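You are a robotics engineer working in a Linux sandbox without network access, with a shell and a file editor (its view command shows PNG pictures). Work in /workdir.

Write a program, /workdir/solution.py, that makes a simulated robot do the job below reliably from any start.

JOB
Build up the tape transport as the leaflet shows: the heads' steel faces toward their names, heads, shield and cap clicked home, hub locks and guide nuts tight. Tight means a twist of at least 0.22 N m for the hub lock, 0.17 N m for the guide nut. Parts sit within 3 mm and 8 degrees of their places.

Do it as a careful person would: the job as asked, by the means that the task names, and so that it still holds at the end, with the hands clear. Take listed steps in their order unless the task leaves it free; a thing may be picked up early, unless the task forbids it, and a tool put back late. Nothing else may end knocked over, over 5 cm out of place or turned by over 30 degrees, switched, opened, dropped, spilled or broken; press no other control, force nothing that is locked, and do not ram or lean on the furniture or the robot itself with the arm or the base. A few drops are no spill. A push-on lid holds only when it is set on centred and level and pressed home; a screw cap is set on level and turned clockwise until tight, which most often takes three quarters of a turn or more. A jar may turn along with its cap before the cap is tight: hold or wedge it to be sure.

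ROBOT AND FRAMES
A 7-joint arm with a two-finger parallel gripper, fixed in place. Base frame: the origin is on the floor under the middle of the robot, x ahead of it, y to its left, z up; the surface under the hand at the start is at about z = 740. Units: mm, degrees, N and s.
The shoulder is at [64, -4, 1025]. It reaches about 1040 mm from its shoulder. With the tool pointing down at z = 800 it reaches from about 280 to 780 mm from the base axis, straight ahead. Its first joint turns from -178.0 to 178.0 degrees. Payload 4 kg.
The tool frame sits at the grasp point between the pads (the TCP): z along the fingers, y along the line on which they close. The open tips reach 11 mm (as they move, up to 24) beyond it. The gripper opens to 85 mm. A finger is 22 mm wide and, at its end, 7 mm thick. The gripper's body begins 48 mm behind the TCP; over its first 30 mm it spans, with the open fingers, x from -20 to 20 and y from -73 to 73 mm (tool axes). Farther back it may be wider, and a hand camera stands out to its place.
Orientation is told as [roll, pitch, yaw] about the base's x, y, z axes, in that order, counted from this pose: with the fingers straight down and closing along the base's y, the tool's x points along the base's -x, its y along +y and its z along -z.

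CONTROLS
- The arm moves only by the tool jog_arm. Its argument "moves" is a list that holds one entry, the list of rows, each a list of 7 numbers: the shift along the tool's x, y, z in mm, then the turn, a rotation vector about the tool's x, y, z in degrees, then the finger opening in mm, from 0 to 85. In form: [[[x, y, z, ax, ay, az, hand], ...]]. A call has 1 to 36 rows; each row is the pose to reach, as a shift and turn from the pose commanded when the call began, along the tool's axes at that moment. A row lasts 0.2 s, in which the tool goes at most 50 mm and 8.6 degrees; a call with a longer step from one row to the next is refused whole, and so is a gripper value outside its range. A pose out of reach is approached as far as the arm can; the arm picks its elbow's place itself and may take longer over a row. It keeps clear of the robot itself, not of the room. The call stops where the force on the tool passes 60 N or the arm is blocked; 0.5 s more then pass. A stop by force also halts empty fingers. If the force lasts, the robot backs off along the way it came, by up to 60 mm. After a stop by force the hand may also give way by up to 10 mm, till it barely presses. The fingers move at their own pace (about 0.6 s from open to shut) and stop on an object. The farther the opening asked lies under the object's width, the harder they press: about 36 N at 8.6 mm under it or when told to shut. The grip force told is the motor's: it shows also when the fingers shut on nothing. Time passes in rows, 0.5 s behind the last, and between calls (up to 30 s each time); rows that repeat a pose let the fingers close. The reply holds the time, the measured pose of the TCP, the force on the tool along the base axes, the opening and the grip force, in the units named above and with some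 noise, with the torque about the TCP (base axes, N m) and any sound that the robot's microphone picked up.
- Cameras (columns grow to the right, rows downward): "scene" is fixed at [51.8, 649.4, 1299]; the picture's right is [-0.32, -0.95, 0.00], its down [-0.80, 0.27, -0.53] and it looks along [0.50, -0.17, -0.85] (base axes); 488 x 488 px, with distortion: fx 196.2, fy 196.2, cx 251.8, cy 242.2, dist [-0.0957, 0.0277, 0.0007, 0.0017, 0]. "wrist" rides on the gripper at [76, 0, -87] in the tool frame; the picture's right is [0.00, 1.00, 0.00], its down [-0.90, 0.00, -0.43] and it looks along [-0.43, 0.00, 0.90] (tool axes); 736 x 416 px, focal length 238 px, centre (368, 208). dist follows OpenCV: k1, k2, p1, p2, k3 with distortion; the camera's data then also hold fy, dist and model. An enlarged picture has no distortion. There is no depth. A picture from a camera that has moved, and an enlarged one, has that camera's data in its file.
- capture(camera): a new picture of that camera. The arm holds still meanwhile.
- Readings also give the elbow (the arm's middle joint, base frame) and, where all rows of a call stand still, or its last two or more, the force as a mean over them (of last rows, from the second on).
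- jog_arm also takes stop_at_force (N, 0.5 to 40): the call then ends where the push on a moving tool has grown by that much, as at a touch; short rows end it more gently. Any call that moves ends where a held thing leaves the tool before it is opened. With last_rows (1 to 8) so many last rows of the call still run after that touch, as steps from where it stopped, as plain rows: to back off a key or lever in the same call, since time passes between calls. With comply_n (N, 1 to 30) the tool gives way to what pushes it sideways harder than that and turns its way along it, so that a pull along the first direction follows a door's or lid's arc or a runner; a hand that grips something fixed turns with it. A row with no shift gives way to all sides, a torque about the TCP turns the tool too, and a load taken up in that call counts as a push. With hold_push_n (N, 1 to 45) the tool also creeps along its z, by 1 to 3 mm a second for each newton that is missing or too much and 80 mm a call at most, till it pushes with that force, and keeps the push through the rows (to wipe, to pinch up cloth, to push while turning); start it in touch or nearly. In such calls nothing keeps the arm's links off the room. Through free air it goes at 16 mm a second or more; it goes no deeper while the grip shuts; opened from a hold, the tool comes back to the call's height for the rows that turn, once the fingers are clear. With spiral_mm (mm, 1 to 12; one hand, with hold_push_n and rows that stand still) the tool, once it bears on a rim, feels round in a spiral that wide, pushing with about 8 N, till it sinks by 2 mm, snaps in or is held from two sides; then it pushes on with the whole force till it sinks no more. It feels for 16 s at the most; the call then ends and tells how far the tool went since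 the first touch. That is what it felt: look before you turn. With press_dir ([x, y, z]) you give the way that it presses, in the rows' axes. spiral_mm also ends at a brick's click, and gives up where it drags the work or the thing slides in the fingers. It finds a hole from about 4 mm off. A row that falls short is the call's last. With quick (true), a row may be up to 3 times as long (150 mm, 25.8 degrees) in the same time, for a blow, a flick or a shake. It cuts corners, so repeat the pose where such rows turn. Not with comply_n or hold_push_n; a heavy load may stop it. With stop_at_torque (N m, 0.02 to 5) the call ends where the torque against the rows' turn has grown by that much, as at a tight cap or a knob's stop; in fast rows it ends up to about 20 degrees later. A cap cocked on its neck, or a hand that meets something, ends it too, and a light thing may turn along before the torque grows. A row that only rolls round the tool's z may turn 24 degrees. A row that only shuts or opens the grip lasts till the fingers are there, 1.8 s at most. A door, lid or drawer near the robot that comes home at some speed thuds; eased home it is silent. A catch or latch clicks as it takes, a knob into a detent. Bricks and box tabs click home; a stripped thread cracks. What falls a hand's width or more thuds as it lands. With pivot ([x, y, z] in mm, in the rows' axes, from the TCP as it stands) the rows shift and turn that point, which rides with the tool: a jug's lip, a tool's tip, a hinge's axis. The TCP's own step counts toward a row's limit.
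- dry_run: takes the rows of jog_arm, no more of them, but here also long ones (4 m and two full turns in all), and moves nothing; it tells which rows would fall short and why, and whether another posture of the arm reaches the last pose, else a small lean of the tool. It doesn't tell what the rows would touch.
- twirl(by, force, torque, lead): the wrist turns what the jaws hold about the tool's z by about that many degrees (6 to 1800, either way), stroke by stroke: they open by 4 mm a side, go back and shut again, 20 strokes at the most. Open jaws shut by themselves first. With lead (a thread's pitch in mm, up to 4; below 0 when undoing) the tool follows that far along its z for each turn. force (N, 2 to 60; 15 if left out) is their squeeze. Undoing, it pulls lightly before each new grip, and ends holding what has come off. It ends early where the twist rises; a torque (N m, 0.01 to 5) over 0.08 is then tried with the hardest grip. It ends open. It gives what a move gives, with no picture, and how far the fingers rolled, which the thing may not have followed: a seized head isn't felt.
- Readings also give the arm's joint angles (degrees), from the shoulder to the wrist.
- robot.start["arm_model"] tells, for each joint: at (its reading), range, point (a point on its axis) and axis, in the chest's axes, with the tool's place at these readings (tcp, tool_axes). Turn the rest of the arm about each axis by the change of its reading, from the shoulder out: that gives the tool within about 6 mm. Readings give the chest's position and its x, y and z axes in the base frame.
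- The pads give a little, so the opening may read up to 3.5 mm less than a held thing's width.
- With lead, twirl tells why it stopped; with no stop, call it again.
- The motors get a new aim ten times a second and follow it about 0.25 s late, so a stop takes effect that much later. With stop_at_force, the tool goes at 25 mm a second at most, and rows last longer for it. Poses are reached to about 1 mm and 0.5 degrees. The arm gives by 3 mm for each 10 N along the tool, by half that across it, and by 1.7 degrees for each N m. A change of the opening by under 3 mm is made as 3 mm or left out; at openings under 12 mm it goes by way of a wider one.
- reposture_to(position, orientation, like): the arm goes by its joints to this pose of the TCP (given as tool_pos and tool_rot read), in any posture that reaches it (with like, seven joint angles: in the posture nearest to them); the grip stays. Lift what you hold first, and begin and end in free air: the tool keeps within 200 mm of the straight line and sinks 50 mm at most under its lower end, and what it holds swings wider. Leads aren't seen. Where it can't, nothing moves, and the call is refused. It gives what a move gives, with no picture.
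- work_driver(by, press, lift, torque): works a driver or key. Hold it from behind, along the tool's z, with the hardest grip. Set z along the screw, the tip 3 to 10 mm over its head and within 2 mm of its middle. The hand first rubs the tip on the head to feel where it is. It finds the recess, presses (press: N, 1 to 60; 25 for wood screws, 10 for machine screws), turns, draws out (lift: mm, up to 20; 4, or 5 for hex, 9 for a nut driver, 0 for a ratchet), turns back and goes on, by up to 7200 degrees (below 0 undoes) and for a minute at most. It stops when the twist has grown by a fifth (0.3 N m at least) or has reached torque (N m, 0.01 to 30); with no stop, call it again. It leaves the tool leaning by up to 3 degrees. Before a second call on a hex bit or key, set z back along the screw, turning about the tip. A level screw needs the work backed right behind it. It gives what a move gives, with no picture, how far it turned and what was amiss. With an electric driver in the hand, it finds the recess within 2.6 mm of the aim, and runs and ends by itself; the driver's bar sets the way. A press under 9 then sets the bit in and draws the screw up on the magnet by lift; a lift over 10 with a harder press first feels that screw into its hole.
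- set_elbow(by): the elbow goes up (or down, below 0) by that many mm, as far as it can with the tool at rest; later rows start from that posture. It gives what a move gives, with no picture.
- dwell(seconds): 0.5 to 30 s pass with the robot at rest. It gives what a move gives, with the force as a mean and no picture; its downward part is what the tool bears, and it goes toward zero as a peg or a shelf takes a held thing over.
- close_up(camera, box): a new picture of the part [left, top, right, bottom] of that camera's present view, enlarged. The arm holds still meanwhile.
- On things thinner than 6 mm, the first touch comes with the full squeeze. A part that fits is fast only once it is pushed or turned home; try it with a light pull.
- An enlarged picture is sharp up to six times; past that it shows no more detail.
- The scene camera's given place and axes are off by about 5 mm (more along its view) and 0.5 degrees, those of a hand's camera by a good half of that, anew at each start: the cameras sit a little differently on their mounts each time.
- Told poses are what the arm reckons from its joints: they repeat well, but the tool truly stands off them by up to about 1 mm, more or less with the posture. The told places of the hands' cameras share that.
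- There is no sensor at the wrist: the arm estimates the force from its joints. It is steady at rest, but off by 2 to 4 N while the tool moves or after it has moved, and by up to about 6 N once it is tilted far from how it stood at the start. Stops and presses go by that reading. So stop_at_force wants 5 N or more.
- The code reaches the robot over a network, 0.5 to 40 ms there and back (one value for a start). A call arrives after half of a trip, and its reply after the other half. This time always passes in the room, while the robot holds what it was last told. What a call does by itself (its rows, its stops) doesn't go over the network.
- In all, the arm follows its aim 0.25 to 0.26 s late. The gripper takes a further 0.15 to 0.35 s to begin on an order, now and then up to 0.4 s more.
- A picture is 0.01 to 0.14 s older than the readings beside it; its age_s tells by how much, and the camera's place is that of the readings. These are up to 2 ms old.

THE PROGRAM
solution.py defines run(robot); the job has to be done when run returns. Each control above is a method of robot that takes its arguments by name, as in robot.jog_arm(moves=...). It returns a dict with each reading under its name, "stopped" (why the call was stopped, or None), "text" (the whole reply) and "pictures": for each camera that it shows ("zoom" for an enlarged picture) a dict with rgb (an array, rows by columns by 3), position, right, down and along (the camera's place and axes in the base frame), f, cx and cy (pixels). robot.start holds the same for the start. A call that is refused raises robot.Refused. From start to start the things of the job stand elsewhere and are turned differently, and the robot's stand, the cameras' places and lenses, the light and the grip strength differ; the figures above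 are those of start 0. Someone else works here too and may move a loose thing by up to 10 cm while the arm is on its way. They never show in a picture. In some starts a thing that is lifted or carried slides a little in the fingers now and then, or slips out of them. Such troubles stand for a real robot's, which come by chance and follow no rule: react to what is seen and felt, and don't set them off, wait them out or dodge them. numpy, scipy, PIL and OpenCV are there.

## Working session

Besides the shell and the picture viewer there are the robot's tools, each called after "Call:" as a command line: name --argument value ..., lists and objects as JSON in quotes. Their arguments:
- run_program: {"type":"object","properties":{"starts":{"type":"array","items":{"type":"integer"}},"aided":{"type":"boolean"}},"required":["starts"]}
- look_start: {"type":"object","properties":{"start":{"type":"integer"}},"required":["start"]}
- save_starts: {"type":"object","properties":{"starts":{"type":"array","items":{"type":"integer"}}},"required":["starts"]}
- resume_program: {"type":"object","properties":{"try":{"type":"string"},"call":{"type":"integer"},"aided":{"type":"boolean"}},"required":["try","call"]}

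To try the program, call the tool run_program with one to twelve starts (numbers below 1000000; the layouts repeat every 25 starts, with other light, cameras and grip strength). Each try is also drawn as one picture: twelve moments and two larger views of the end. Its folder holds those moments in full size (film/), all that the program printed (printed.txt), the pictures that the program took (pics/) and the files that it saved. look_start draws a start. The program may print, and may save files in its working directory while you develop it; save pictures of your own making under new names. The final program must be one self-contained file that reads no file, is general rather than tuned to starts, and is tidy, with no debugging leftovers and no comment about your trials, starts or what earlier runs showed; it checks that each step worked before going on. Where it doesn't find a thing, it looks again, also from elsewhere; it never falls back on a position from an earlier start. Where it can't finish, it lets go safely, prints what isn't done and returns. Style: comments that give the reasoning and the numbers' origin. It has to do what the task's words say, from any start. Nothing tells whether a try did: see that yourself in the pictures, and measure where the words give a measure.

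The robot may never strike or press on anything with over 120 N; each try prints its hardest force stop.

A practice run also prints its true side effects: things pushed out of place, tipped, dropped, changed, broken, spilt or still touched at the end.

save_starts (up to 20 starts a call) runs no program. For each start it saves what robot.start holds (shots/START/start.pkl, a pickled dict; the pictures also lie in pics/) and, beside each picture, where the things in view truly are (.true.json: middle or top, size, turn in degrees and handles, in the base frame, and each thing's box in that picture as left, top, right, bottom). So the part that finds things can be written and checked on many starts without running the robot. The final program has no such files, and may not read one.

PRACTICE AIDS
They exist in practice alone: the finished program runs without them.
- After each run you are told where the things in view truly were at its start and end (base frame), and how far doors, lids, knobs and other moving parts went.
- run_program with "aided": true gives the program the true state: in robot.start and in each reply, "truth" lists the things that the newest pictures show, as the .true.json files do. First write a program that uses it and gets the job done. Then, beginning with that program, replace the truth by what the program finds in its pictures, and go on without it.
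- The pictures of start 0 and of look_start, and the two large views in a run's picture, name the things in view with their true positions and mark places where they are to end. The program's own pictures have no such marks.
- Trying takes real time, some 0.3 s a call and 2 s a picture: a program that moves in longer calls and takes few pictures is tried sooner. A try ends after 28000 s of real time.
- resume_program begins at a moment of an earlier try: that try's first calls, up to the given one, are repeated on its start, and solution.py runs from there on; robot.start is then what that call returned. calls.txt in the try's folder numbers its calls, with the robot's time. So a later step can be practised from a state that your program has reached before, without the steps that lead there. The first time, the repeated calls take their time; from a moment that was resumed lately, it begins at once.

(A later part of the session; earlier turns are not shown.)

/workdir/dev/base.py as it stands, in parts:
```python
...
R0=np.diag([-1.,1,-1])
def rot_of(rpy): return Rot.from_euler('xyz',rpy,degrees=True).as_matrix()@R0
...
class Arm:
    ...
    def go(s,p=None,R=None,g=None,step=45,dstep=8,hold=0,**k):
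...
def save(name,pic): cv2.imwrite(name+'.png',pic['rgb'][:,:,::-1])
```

View /workdir/view/leaf.png

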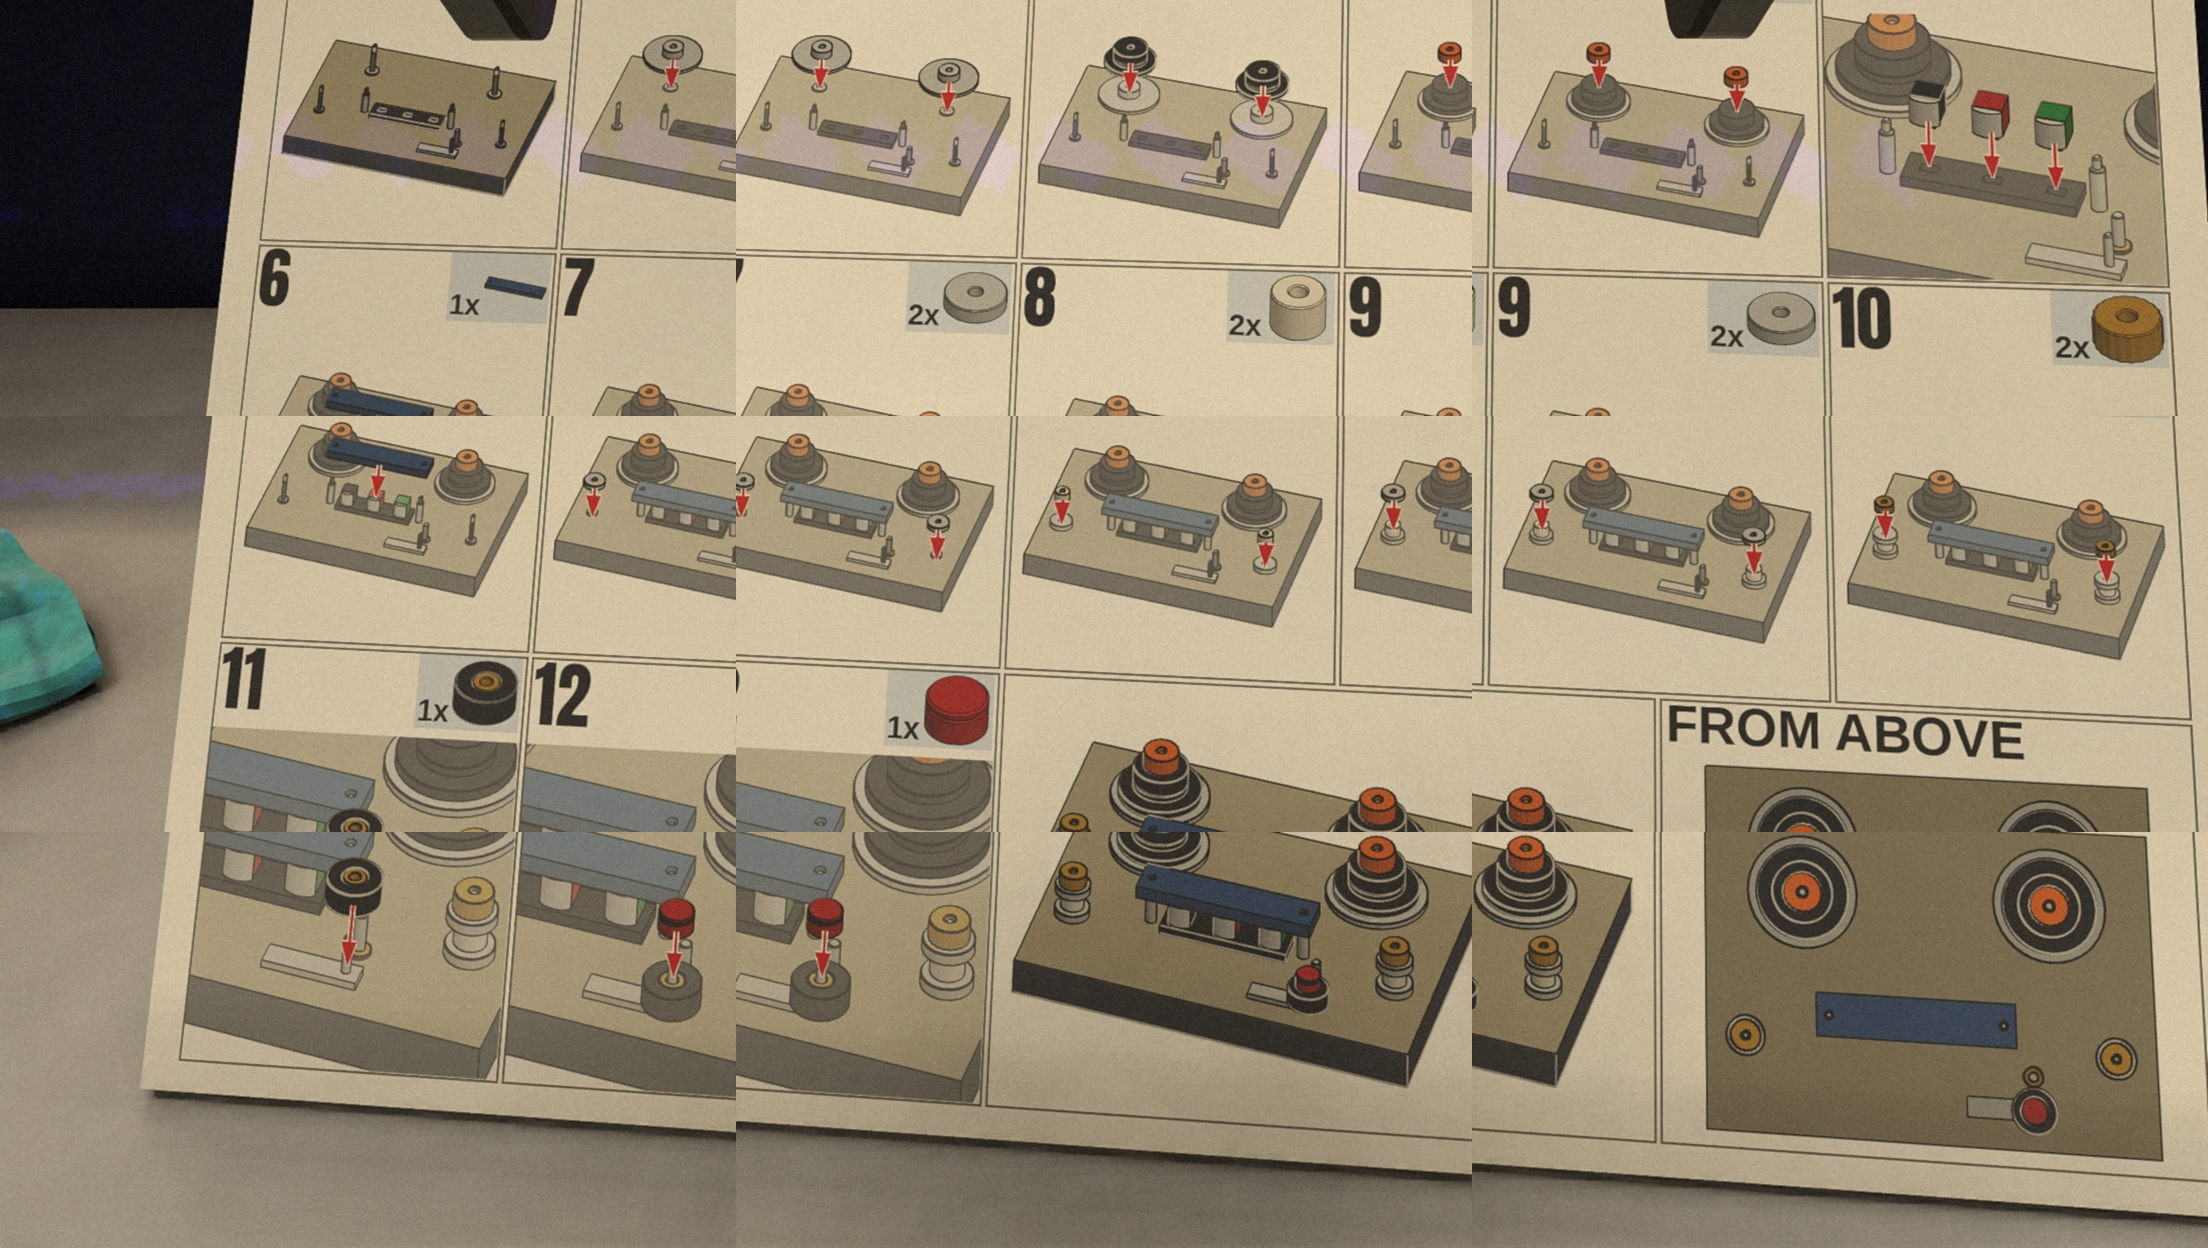

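```bash
cd /workdir; cat > dev/tr.py <<'E'
import json
for s in range(20):
    th={}
    for c in ('scene','wrist'):
        for x in json.load(open(f'shots/{s}/pics/000_{c}.true.json'))['things']:
            th[(x['name'],tuple(x['centre']))]=x
    out=[]
    for x in th.values():
        if x['tilt'] or x['name'] in('transport deck',) or 'head' in x['name'] or 'cap' in x['name']:
            out.append(f"{x['name']} {x['centre']} {x['size']} y{x['yaw']} t{x['tilt']} {x['foot_top_z']}")
    import math
    rr=[math.hypot(*x['centre'][:2]) for x in th.values()]
    print(s,len(th),round(min(rr)),round(max(rr)),' | '.join(out).replace('.0',''))
E
python3 dev/tr.py
cat dev/base.py > solution.py; cat >> solution.py <<'E'
def proj(pic,P):
    d=np.array(P,float)-pic['position']; z=d@pic['along']
    return np.array([pic['cx']+pic['f']*(d@pic['right'])/z,pic['cy']+pic['f']*(d@pic['down'])/z]),z
CP=np.array([76,0,-87.]); CA=np.array([-0.4301,0,0.9027]); CD=np.array([-0.9027,0,-0.4301]); CR=np.array([0,1.,0])
def cam(a):
    R=rot_of(a.last['tool_rot']); p=np.array(a.last['tool_pos'])
    return dict(position=p+R@CP,along=R@CA,down=R@CD,right=R@CR,f=237.7,cx=368,cy=208)
def zoom(a,P,half,name):
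    (u,v),z=proj(cam(a),P); h=max(35,half*237.7/z); w=h*736/416
    r=a.r.close_up(camera='wrist',box=[int(u-w),int(v-h),int(u+w),int(v+h)]); save(name,r['pictures']['zoom'])
    pickle.dump(r,open(name+'.pkl','wb'))
    for t in r.get('truth',[]): print(name,t)
def run(robot):
    a=Arm(robot)
    T=dict(reel=[327,670,758],adap=[220,802,763],flange=[213,631,752],sleeve=[197,565,756],lock=[261,726,756],nut=[41,643,754],erase=[90,658,758],rec=[107,472,752],play=[227,677,758],
      shield=[593,40,754],cap=[513,193,754],roller=[665,108,756])
    for n,P in T.items():
        P=np.array(P,float); az=np.degrees(np.arctan2(P[1],P[0]))
        R=rot_of([0,-20,az])
        c=P-R@CA*(230 if n!='shield' else 260)+[0,0,20]
        a.go(c-R@CP,R)
        zoom(a,P,dict(reel=50,adap=45,shield=70).get(n,25),n)
E
```

```text
0 16 536 818 transport deck [389, 375, 794] [360, 250, 92] y-45 t0 [748, 840] | guide nut [787, 143, 752] [25, 24, 13] y-101 t32 [737, 766]
1 16 485 741 transport deck [490, 40, 794] [360, 250, 92] y-90 t0 [748, 840] | hub adaptor [555, 491, 761] [76, 76, 30] y-99 t10 [739, 784] | guide sleeve [573, -421, 750] [21, 20, 16] y-175 t90 [737, 763] | guide nut [657, -329, 750] [25, 24, 13] y-76 t20 [739, 762]
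2 16 548 890 transport deck [436, 342, 791] [360, 250, 92] y45 t1 [741, 841] | guide nut [776, 219, 751] [25, 24, 13] y47 t26 [740, 763]
3 16 581 878 transport deck [424, 410, 794] [360, 250, 92] y-45 t0 [748, 840] | guide flange [848, 228, 748] [32, 32, 8] y59 t15 [739, 757]
4 16 535 936 transport deck [495, 340, 794] [360, 250, 92] y-45 t0 [748, 840] | hub adaptor [922, 160, 760] [76, 76, 30] y-9 t8 [738, 783] | guide flange [596, -8, 749] [32, 32, 8] y-128 t19 [739, 759] | hub lock [157, 631, 755] [32, 30, 16] y20 t28 [738, 771]
5 16 484 911 transport deck [452, 344, 791] [360, 250, 92] y-128 t1 [741, 842] | guide nut [108, 581, 753] [25, 24, 13] y-64 t39 [738, 767]
6 16 502 890 transport deck [495, 269, 794] [360, 250, 92] y-45 t0 [748, 840] | guide flange [520, -3, 749] [32, 32, 8] y-52 t19 [739, 759] | guide sleeve [824, -51, 750] [21, 20, 16] y52 t90 [737, 763] | guide nut [161, 567, 752] [25, 24, 13] y49 t30 [740, 764]
7 16 587 867 transport deck [424, 410, 794] [360, 250, 92] y-45 t0 [748, 840] | hub adaptor [839, 218, 762] [76, 76, 30] y-143 t10 [738, 785]
8 16 513 970 transport deck [495, 269, 794] [360, 250, 92] y-45 t0 [748, 840]
9 16 594 883 transport deck [423, 417, 794] [360, 250, 92] y53 t0 [748, 840] | guide sleeve [19, 727, 750] [21, 20, 16] y-136 t90 [740, 760] | guide flange [611, 40, 751] [32, 32, 8] y-16 t26 [738, 764] | guide flange [708, 133, 750] [32, 32, 8] y-143 t22 [739, 760]
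10 16 522 829 transport deck [389, 375, 794] [360, 250, 92] y-45 t0 [748, 840] | reel table [690, 315, 756] [90, 90, 20] y54 t8 [739, 773] | hub adaptor [774, 215, 762] [76, 76, 30] y14 t12 [737, 788]
11 16 540 782 transport deck [416, 344, 794] [360, 250, 92] y44 t0 [748, 840] | hub adaptor [774, 113, 761] [76, 76, 30] y-139 t9 [740, 781] | hub lock [121, 738, 754] [32, 30, 16] y-133 t26 [740, 768]
12 16 476 800 transport deck [528, 83, 791] [360, 250, 92] y178 t1 [740, 841] | guide flange [365, 587, 750] [32, 32, 8] y-35 t21 [738, 761] | hub adaptor [646, -302, 761] [76, 76, 30] y-129 t9 [739, 782]
13 16 559 916 transport deck [520, 366, 794] [360, 250, 92] y-42 t0 [748, 840] | reel table [794, 265, 758] [90, 90, 20] y43 t10 [740, 775] | guide sleeve [891, 178, 752] [21, 20, 16] y137 t27 [740, 763] | pinch roller [761, -24, 755] [36, 35, 16] y-178 t24 [737, 772]
14 16 483 874 transport deck [334, -349, 794] [360, 250, 92] y-135 t0 [748, 840] | hub lock [690, -71, 753] [32, 30, 16] y-75 t23 [738, 769] | guide nut [253, -744, 751] [25, 24, 13] y-167 t23 [738, 763]
15 16 579 851 transport deck [424, 410, 794] [360, 250, 92] y-45 t0 [748, 840] | guide flange [19, 633, 750] [32, 32, 8] y-14 t25 [738, 763] | hub adaptor [806, 274, 760] [76, 76, 30] y116 t8 [738, 782]
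16 16 538 874 transport deck [424, 339, 794] [360, 250, 92] y-45 t0 [748, 840] | guide sleeve [790, 57, 750] [21, 20, 16] y-143 t90 [736, 764]
17 16 524 861 transport deck [424, 339, 794] [360, 250, 92] y-45 t0 [748, 840]
18 16 424 835 transport deck [400, 354, 794] [360, 250, 92] y43 t0 [748, 840] | hub adaptor [801, 235, 759] [76, 76, 30] y-41 t6 [740, 778] | guide flange [409, 112, 750] [32, 32, 8] y108 t21 [738, 761] | guide nut [158, 772, 753] [25, 24, 13] y7 t39 [737, 769] | black erase head [184, 605, 758] [20, 24, 29] y29 t90 [748, 768]
19 16 593 902 transport deck [460, 375, 794] [360, 250, 92] y-45 t0 [748, 840] | guide flange [54, 599, 750] [32, 32, 8] y34 t25 [739, 762] | hub adaptor [878, 207, 760] [76, 76, 30] y-99 t8 [738, 782] | pinch roller [749, 37, 755] [36, 35, 16] y-102 t27 [737, 773] | guide nut [135, 684, 751] [25, 24, 13] y-136 t27 [740, 763]
```

Call:
run_program --starts '[3]' --aided true

```text
start 3: the program ran to its end; ended at 22 s after 24 calls; force stops 0; side effects: none; picture: runs/005_start3/film.png
truly, at the start (base frame, mm): transport deck middle [424.0, 410.0, 794.0], turned -45.0 degrees; reel table middle [327.0, 670.0, 758.0], turned 44.0 degrees; hub adaptor middle [220.0, 802.0, 763.0], turned 73.0 degrees; guide flange middle [233.0, 532.0, 752.0], turned -96.0 degrees; guide flange middle [213.0, 631.0, 752.0], turned -45.0 degrees; guide sleeve middle [197.0, 565.0, 756.0], turned -45.0 degrees; reel table middle [672.0, 297.0, 758.0], turned -45.0 degrees; hub adaptor middle [743.0, 190.0, 763.0], turned 62.0 degrees; guide flange middle [593.0, 218.0, 752.0], turned -166.0 degrees; guide flange middle [848.0, 228.0, 748.0], turned 59.0 degrees; guide sleeve middle [617.0, 142.0, 756.0], turned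 90.0 degrees; pinch roller middle [665.0, 108.0, 756.0], turned -118.0 degrees; hub lock middle [261.0, 726.0, 756.0], turned 34.0 degrees; guide nut middle [41.0, 643.0, 754.0], turned 28.0 degrees; hub lock middle [774.0, 52.0, 748.0], turned 5.0 degrees; guide nut middle [834.0, 149.0, 746.0], turned 105.0 degrees
truly, at the end (base frame, mm): transport deck middle [424.0, 410.0, 794.0], turned -45.0 degrees; reel table middle [327.0, 670.0, 758.0], turned 44.0 degrees; hub adaptor middle [220.0, 802.0, 763.0], turned 73.0 degrees; guide flange middle [233.0, 532.0, 752.0], turned -96.0 degrees; guide flange middle [213.0, 631.0, 752.0], turned -45.0 degrees; guide sleeve middle [197.0, 565.0, 756.0], turned -45.0 degrees; reel table middle [672.0, 297.0, 758.0], turned -45.0 degrees; hub adaptor middle [743.0, 190.0, 763.0], turned 62.0 degrees; guide flange middle [593.0, 218.0, 752.0], turned -166.0 degrees; guide flange middle [848.0, 228.0, 748.0], turned 59.0 degrees; guide sleeve middle [617.0, 142.0, 756.0], turned 90.0 degrees; pinch roller middle [665.0, 108.0, 756.0], turned -118.0 degrees; hub lock middle [261.0, 726.0, 756.0], turned 34.0 degrees; guide nut middle [41.0, 643.0, 754.0], turned 28.0 degrees; hub lock middle [774.0, 52.0, 748.0], turned 5.0 degrees; guide nut middle [834.0, 149.0, 746.0], turned 105.0 degrees
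: [740.0, 756.0]}
cap {'name': 'guide nut', 'centre': [834.0, 149.0, 746.0], 'size': [25.0, 24.0, 13.0], 'yaw': 105.0, 'tilt': 0, 'foot_top_z': [740.0, 753.0]}
roller {'name': 'transport deck', 'centre': [424.0, 410.0, 794.0], 'size': [360.0, 250.0, 92.0], 'yaw': -45.0, 'tilt': 0, 'foot_top_z': [748.0, 840.0]}
roller {'name': 'reel table', 'centre': [327.0, 670.0, 758.0], 'size': [90.0, 90.0, 20.0], 'yaw': 44.0, 'tilt': 0, 'foot_top_z': [748.0, 768.0]}
roller {'name': 'hub adaptor', 'centre': [220.0, 802.0, 763.0], 'size': [76.0, 76.0, 30.0], 'yaw': 73.0, 'tilt': 0, 'foot_top_z': [748.0, 778.0]}
roller {'name': 'guide flange', 'centre': [233.0, 532.0, 752.0], 'size': [32.0, 32.0, 8.0], 'yaw': -96.0, 'tilt': 0, 'foot_top_z': [748.0, 756.0]}
roller {'name': 'guide flange', 'centre': [213.0, 631.0, 752.0], 'size': [32.0, 32.0, 8.0], 'yaw': -45.0, 'tilt': 0, 'foot_top_z': [748.0, 756.0]}
roller {'name': 'guide sleeve', 'centre': [197.0, 565.0, 756.0], 'size': [21.0, 20.0, 16.0], 'yaw': -45.0, 'tilt': 0, 'foot_top_z': [748.0, 764.0]}
roller {'name': 'reel table', 'centre': [672.0, 297.0, 758.0], 'size': [90.0, 90.0, 20.0], 'yaw': -45.0, 'tilt': 0, 'foot_top_z': [748.0, 768.0]}
roller {'name': 'hub adaptor', 'centre': [743.0, 190.0, 763.0], 'size': [76.0, 76.0, 30.0], 'yaw': 62.0, 'tilt': 0, 'foot_top_z': [748.0, 778.0]}
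roller {'name': 'guide flange', 'centre': [593.0, 218.0, 752.0], 'size': [32.0, 32.0, 8.0], 'yaw': -166.0, 'tilt': 0, 'foot_top_z': [748.0, 756.0]}
roller {'name': 'guide flange', 'centre': [848.0, 228.0, 748.0], 'size': [32.0, 32.0, 8.0], 'yaw': 59.0, 'tilt': 15, 'foot_top_z': [739.0, 757.0]}
roller {'name': 'guide sleeve', 'centre': [617.0, 142.0, 756.0], 'size': [21.0, 20.0, 16.0], 'yaw': 90.0, 'tilt': 0, 'foot_top_z': [748.0, 764.0]}
roller {'name': 'pinch roller', 'centre': [665.0, 108.0, 756.0], 'size': [36.0, 35.0, 16.0], 'yaw': -118.0, 'tilt': 0, 'foot_top_z': [748.0, 764.0]}
roller {'name': 'hub lock', 'centre': [261.0, 726.0, 756.0], 'size': [32.0, 30.0, 16.0], 'yaw': 34.0, 'tilt': 0, 'foot_top_z': [748.0, 764.0]}
roller {'name': 'guide nut', 'centre': [41.0, 643.0, 754.0], 'size': [25.0, 24.0, 13.0], 'yaw': 28.0, 'tilt': 0, 'foot_top_z': [748.0, 761.0]}
roller {'name': 'hub lock', 'centre': [774.0, 52.0, 748.0], 'size': [32.0, 30.0, 16.0], 'yaw': 5.0, 'tilt': 0, 'foot_top_z': [740.0, 756.0]}
roller {'name': 'guide nut', 'centre': [834.0, 149.0, 746.0], 'size': [25.0, 24.0, 13.0], 'yaw': 105.0, 'tilt': 0, 'foot_top_z': [740.0, 753.0]}
```

```bash
cd /workdir; cat > dev/m.py <<'E'
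import sys,cv2,numpy as np
# usage: m.py out cols scale files...
out,cols,sc=sys.argv[1],int(sys.argv[2]),float(sys.argv[3])
ims=[]
for f in sys.argv[4:]:
    im=cv2.imread(f)
    if im is None: print('missing',f); continue
    im=cv2.resize(im,None,fx=sc,fy=sc,interpolation=cv2.INTER_AREA if sc<1 else cv2.INTER_CUBIC)
    cv2.putText(im,f.split('/')[-1][:-4],(3,14),0,0.5,(0,255,255),1)
    ims.append(im)
H=max(i.shape[0] for i in ims);W=max(i.shape[1] for i in ims)
rows=(len(ims)+cols-1)//cols
M=np.zeros((H*rows,W*cols,3),np.uint8)
for k,i in enumerate(ims): M[k//cols*H:k//cols*H+i.shape[0],k%cols*W:k%cols*W+i.shape[1]]=i
cv2.imwrite(out,M)
E
cd runs/005_start3; python3 ../../dev/m.py ../../view/a.png 3 0.8 reel.png adap.png flange.png sleeve.png lock.png nut.png erase.png rec.png play.png shield.png cap.png roller.png; cut -d' ' -f2- printed.txt | sort -u | grep -v "guide\|hub\|reel"
```

```text
{'name': 'pinch roller', 'centre': [665.0, 108.0, 756.0], 'size': [36.0, 35.0, 16.0], 'yaw': -118.0, 'tilt': 0, 'foot_top_z': [748.0, 764.0]}
{'name': 'transport deck', 'centre': [424.0, 410.0, 794.0], 'size': [360.0, 250.0, 92.0], 'yaw': -45.0, 'tilt': 0, 'foot_top_z': [748.0, 840.0]}
```

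View /workdir/view/a.png

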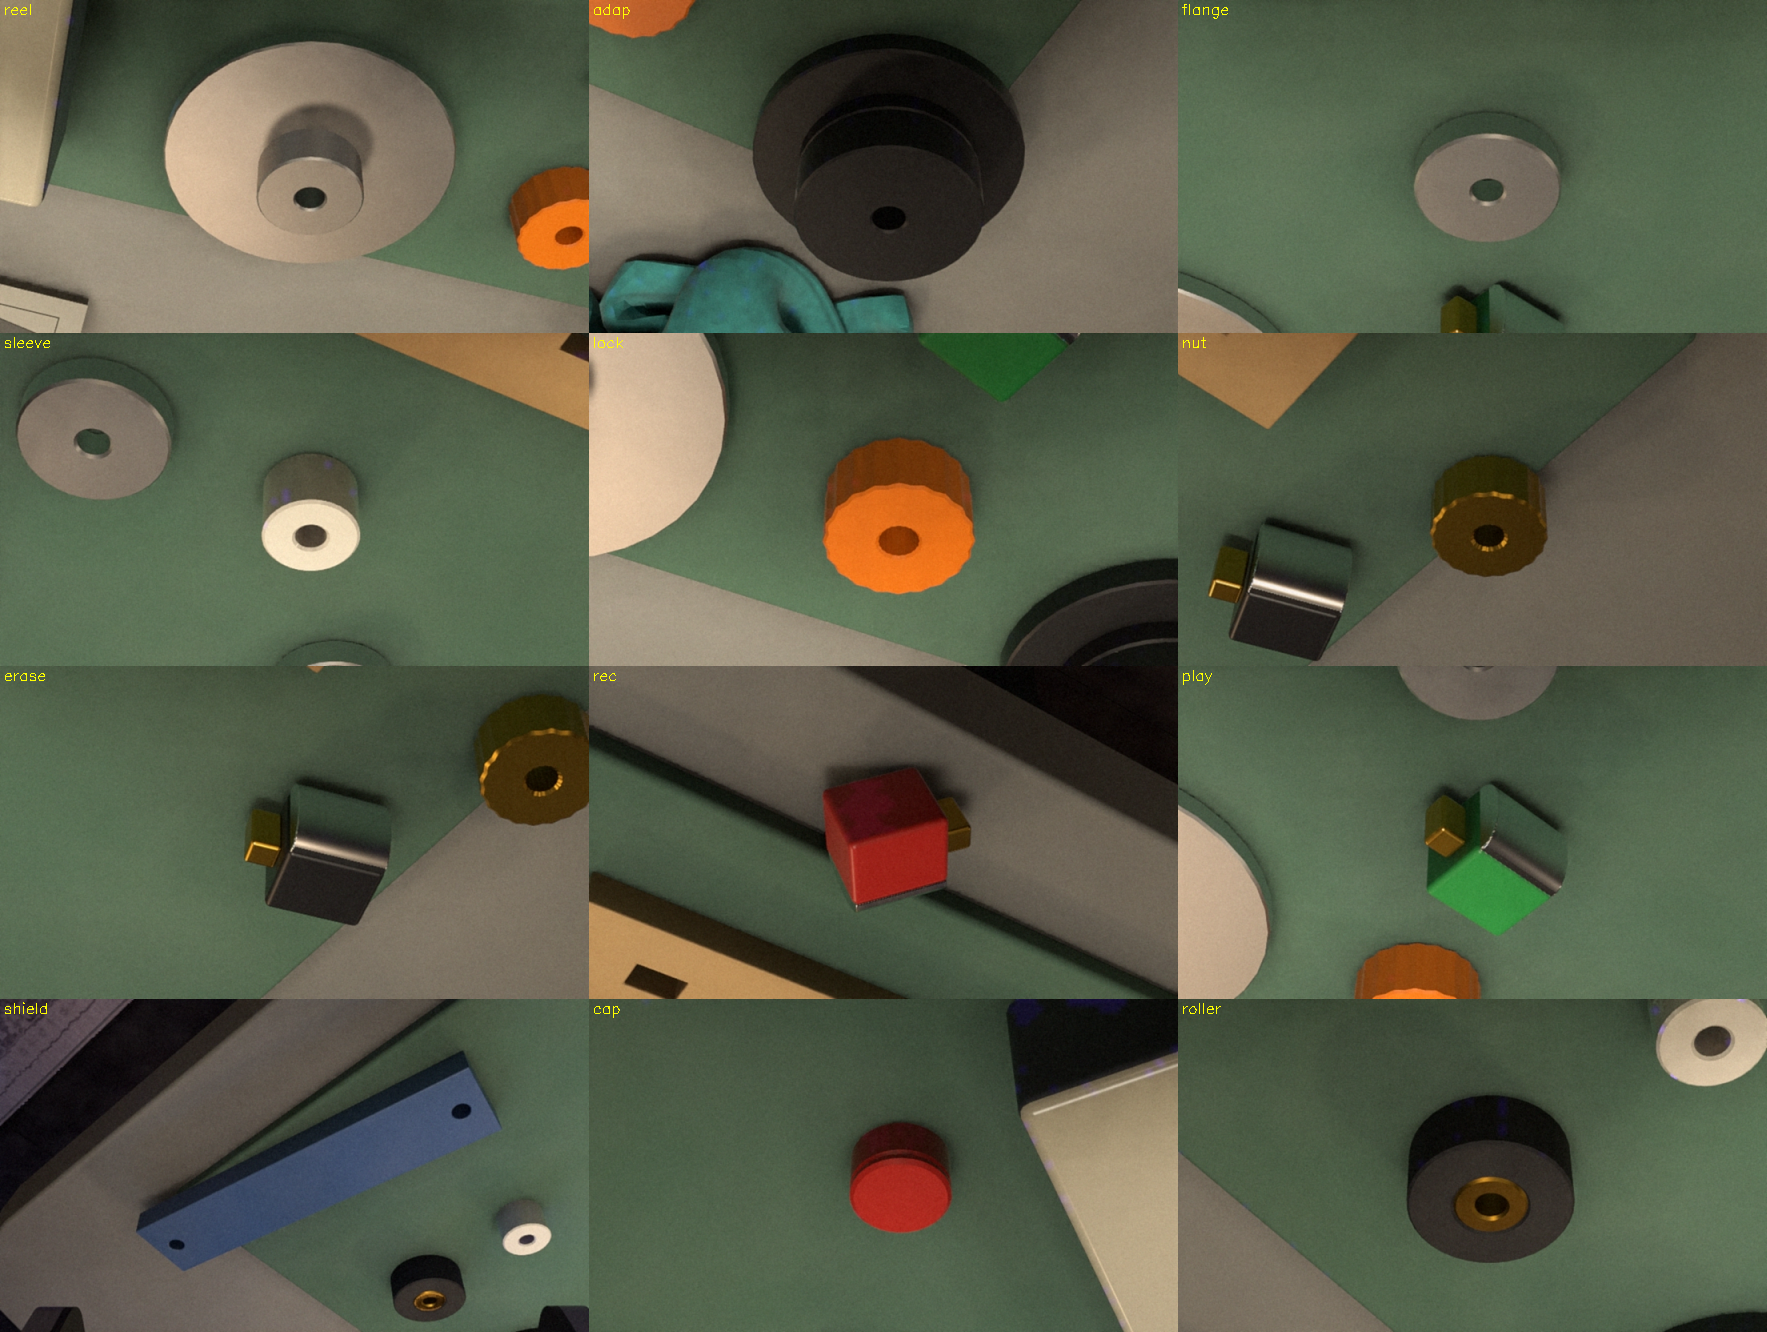

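```bash
cd /workdir; cat >> dev/base.py <<'E'
def proj(pic,P):
    d=np.array(P,float)-pic['position']; z=d@pic['along']
    return np.array([pic['cx']+pic['f']*(d@pic['right'])/z,pic['cy']+pic['f']*(d@pic['down'])/z]),z
CP=np.array([76,0,-87.]); CA=np.array([-0.4301,0,0.9027]); CD=np.array([-0.9027,0,-0.4301]); CR=np.array([0,1.,0])
def cam(a):
    R=rot_of(a.last['tool_rot']); p=np.array(a.last['tool_pos'])
    return dict(position=p+R@CP,along=R@CA,down=R@CD,right=R@CR,f=237.7,cx=368,cy=208)
def zoom(a,P,half,name):
    (u,v),z=proj(cam(a),P); h=max(35,half*237.7/z); w=h*736/416
    r=a.r.close_up(camera='wrist',box=[int(u-w),int(v-h),int(u+w),int(v+h)]); save(name,r['pictures']['zoom'])
    pickle.dump(r,open(name+'.pkl','wb'))
def szoom(a,P,half,name):
    (u,v),z=proj(a.r.start['pictures']['scene'],P); h=max(41,half*a.r.start['pictures']['scene']['f']/z)
    r=a.r.close_up(camera='scene',box=[int(u-h),int(v-h),int(u+h),int(v+h)]); save(name,r['pictures']['zoom'])
    pickle.dump(r,open(name+'.pkl','wb'))
E
cat dev/base.py > solution.py; cat >> solution.py <<'E'
import time
def run(robot):
    a=Arm(robot)
    sc=robot.start['pictures']['scene']
    c=np.array([424,410,780.]); ex=np.array([.7071,-.7071,0]); ey=np.array([.7071,.7071,0])
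    def look(P,yaw,pitch,d,half,n):
        R=rot_of([0,pitch,yaw]); a.go(P-R@CA*d-R@CP,R); zoom(a,P,half,n)
    look(c,30,25.5,330,140,'deck_top')
    t=time.time(); r=robot.capture(camera='wrist'); print('cap',time.time()-t,[x['name'] for x in r['truth']])
    look(c-30*ey+[0,0,10],30,-15,260,60,'deck_mid')
    look(c-50*ey+100*ex+[0,0,20],30,-15,230,50,'deck_r')
    look(c+70*ey+100*ex+[0,0,30],30,-15,230,50,'deck_sp')
    look(c-50*ey-140*ex+[0,0,20],30,-15,230,50,'deck_l')
    look(np.array([130,570,755.]),45,0,230,65,'rack')
    # hand seen from the scene camera
    P=np.array([380,420,1100.])
    v=P-sc['position']; v/=np.linalg.norm(v)
    a.go([380,420,1050],rot_of([0,0,45]))
    z=np.array([0.75,-0.55,0]); z=z-v*(z@v); z/=np.linalg.norm(z)
    a.go([380,420,1050],rot_of([0,-40,-20]))
    for i,R in enumerate([np.c_[np.cross(v,z),v,z]]):
        print(Rot.from_matrix(R@R0).as_euler('xyz',degrees=True))
    szoom(a,a.p-a.R[:,2]*80,130,'hand0'); print(a.last['text'])
    a.go([380,420,1050],rot_of([0,0,-20]));a.go([380,420,1050],rot_of([-50,0,-70]))
    szoom(a,a.p-a.R[:,2]*80,130,'hand1'); print(a.last['text'])
    a.go(g=0,hold=4)
    szoom(a,a.p-a.R[:,2]*80,130,'hand2'); print(a.last['text'])
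    r=robot.capture(camera='wrist'); save('closed',r['pictures']['wrist'])
E
```

```text
(no output)
```

Call:
run_program --starts '[3]' --aided true

```text
start 3: the program ran to its end; ended at 24 s after 22 calls; force stops 0; side effects: none; picture: runs/006_start3/film.png
truly, at the start (base frame, mm): transport deck middle [424.0, 410.0, 794.0], turned -45.0 degrees; reel table middle [327.0, 670.0, 758.0], turned 44.0 degrees; hub adaptor middle [220.0, 802.0, 763.0], turned 73.0 degrees; guide flange middle [233.0, 532.0, 752.0], turned -96.0 degrees; guide flange middle [213.0, 631.0, 752.0], turned -45.0 degrees; guide sleeve middle [197.0, 565.0, 756.0], turned -45.0 degrees; reel table middle [672.0, 297.0, 758.0], turned -45.0 degrees; hub adaptor middle [743.0, 190.0, 763.0], turned 62.0 degrees; guide flange middle [593.0, 218.0, 752.0], turned -166.0 degrees; guide flange middle [848.0, 228.0, 748.0], turned 59.0 degrees; guide sleeve middle [617.0, 142.0, 756.0], turned 90.0 degrees; pinch roller middle [665.0, 108.0, 756.0], turned -118.0 degrees; hub lock middle [261.0, 726.0, 756.0], turned 34.0 degrees; guide nut middle [41.0, 643.0, 754.0], turned 28.0 degrees; hub lock middle [774.0, 52.0, 748.0], turned 5.0 degrees; guide nut middle [834.0, 149.0, 746.0], turned 105.0 degrees
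truly, at the end (base frame, mm): transport deck middle [424.0, 410.0, 794.0], turned -45.0 degrees; reel table middle [327.0, 670.0, 758.0], turned 44.0 degrees; hub adaptor middle [220.0, 802.0, 763.0], turned 73.0 degrees; guide flange middle [233.0, 532.0, 752.0], turned -96.0 degrees; guide flange middle [213.0, 631.0, 752.0], turned -45.0 degrees; guide sleeve middle [197.0, 565.0, 756.0], turned -45.0 degrees; reel table middle [672.0, 297.0, 758.0], turned -45.0 degrees; hub adaptor middle [743.0, 190.0, 763.0], turned 62.0 degrees; guide flange middle [593.0, 218.0, 752.0], turned -166.0 degrees; guide sleeve middle [617.0, 142.0, 756.0], turned 90.0 degrees; pinch roller middle [665.0, 108.0, 756.0], turned -118.0 degrees; hub lock middle [261.0, 726.0, 756.0], turned 34.0 degrees; guide nut middle [41.0, 643.0, 754.0], turned 28.0 degrees; hub lock middle [774.0, 52.0, 748.0], turned 5.0 degrees; guide nut middle [834.0, 149.0, 746.0], turned 105.0 degrees; black erase head middle [90.0, 658.0, 758.0], turned 30.0 degrees
cap 0.380932092666626 ['transport deck', 'reel table', 'hub adaptor', 'guide flange', 'guide flange', 'guide sleeve', 'reel table', 'hub adaptor', 'guide flange', 'guide flange', 'guide sleeve', 'pinch roller', 'hub lock', 'guide nut', 'hub lock', 'guide nut']
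[-115.6480567    -4.58100482   53.74616226]
time: 17.9
tool_pos: [372.9, 394.3, 1053.3]
tool_rot: [3.9, -42.7, -26.3]
force: [1.0, 0.4, -3.4]
torque: [-0.02, -0.25, -0.05]
grip_width: 85.2
gripper_force: 0.0
joint angles: [66.1, 28.1, -15.4, 84.8, 49.7, 82.6, 61.4]
elbow: [145.0, 178.0, 1397.0]
joints allow a turn about the tool's z of: [250.0, -120.0]
chest position: [-0.1, -0.0, 1024.8]
chest axes: [[1.0, 0.0, 0.0], [0.0, 1.0, 0.0], [0.0, 0.0, 1.0]]
time: 21.2
tool_pos: [372.4, 394.0, 1051.7]
tool_rot: [-24.3, 4.3, -51.9]
force: [1.7, 1.1, -0.4]
torque: [-0.22, 0.19, 0.17]
grip_width: 85.2
gripper_force: 0.1
joint angles: [42.2, 48.5, -15.3, 37.6, 0.9, 117.4, 74.5]
elbow: [296.0, 207.0, 1305.0]
out of reach, approached as far as the arm can: row 6 (row 6: joint 6 at its end (1 is at the shoulder); short by 1.0 mm and 7.0 degrees)
joints allow a turn about the tool's z of: [250.0, -100.0]
chest position: [-0.1, -0.0, 1024.8]
chest axes: [[1.0, 0.0, 0.0], [0.0, 1.0, 0.0], [0.0, 0.0, 1.0]]
time: 23.8
tool_pos: [372.4, 393.9, 1051.6]
tool_rot: [-24.4, 4.3, -51.9]
force: [1.6, 1.1, -0.6]
mean force: [1.6, 1.12, -0.63]
torque: [-0.2, 0.18, 0.18]
grip_width: 0.0
gripper_force: 26.6
joint angles: [42.2, 48.5, -15.3, 37.5, 1.0, 117.5, 74.5]
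elbow: [296.0, 207.0, 1305.0]
joints allow a turn about the tool's z of: [250.0, -100.0]
chest position: [-0.1, -0.0, 1024.8]
chest axes: [[1.0, 0.0, 0.0], [0.0, 1.0, 0.0], [0.0, 0.0, 1.0]]
```

```bash
cd /workdir/runs/006_start3; head -3 printed.txt;  python3 ../../dev/m.py ../../view/a.png 2 1.2 deck_top.png deck_mid.png deck_r.png deck_sp.png deck_l.png rack.png; python3 ../../dev/m.py ../../view/b.png 4 1 hand0.png hand1.png hand2.png closed.png
```

```text
cap 0.380932092666626 ['transport deck', 'reel table', 'hub adaptor', 'guide flange', 'guide flange', 'guide sleeve', 'reel table', 'hub adaptor', 'guide flange', 'guide flange', 'guide sleeve', 'pinch roller', 'hub lock', 'guide nut', 'hub lock', 'guide nut']
[-115.6480567    -4.58100482   53.74616226]
time: 17.9
```

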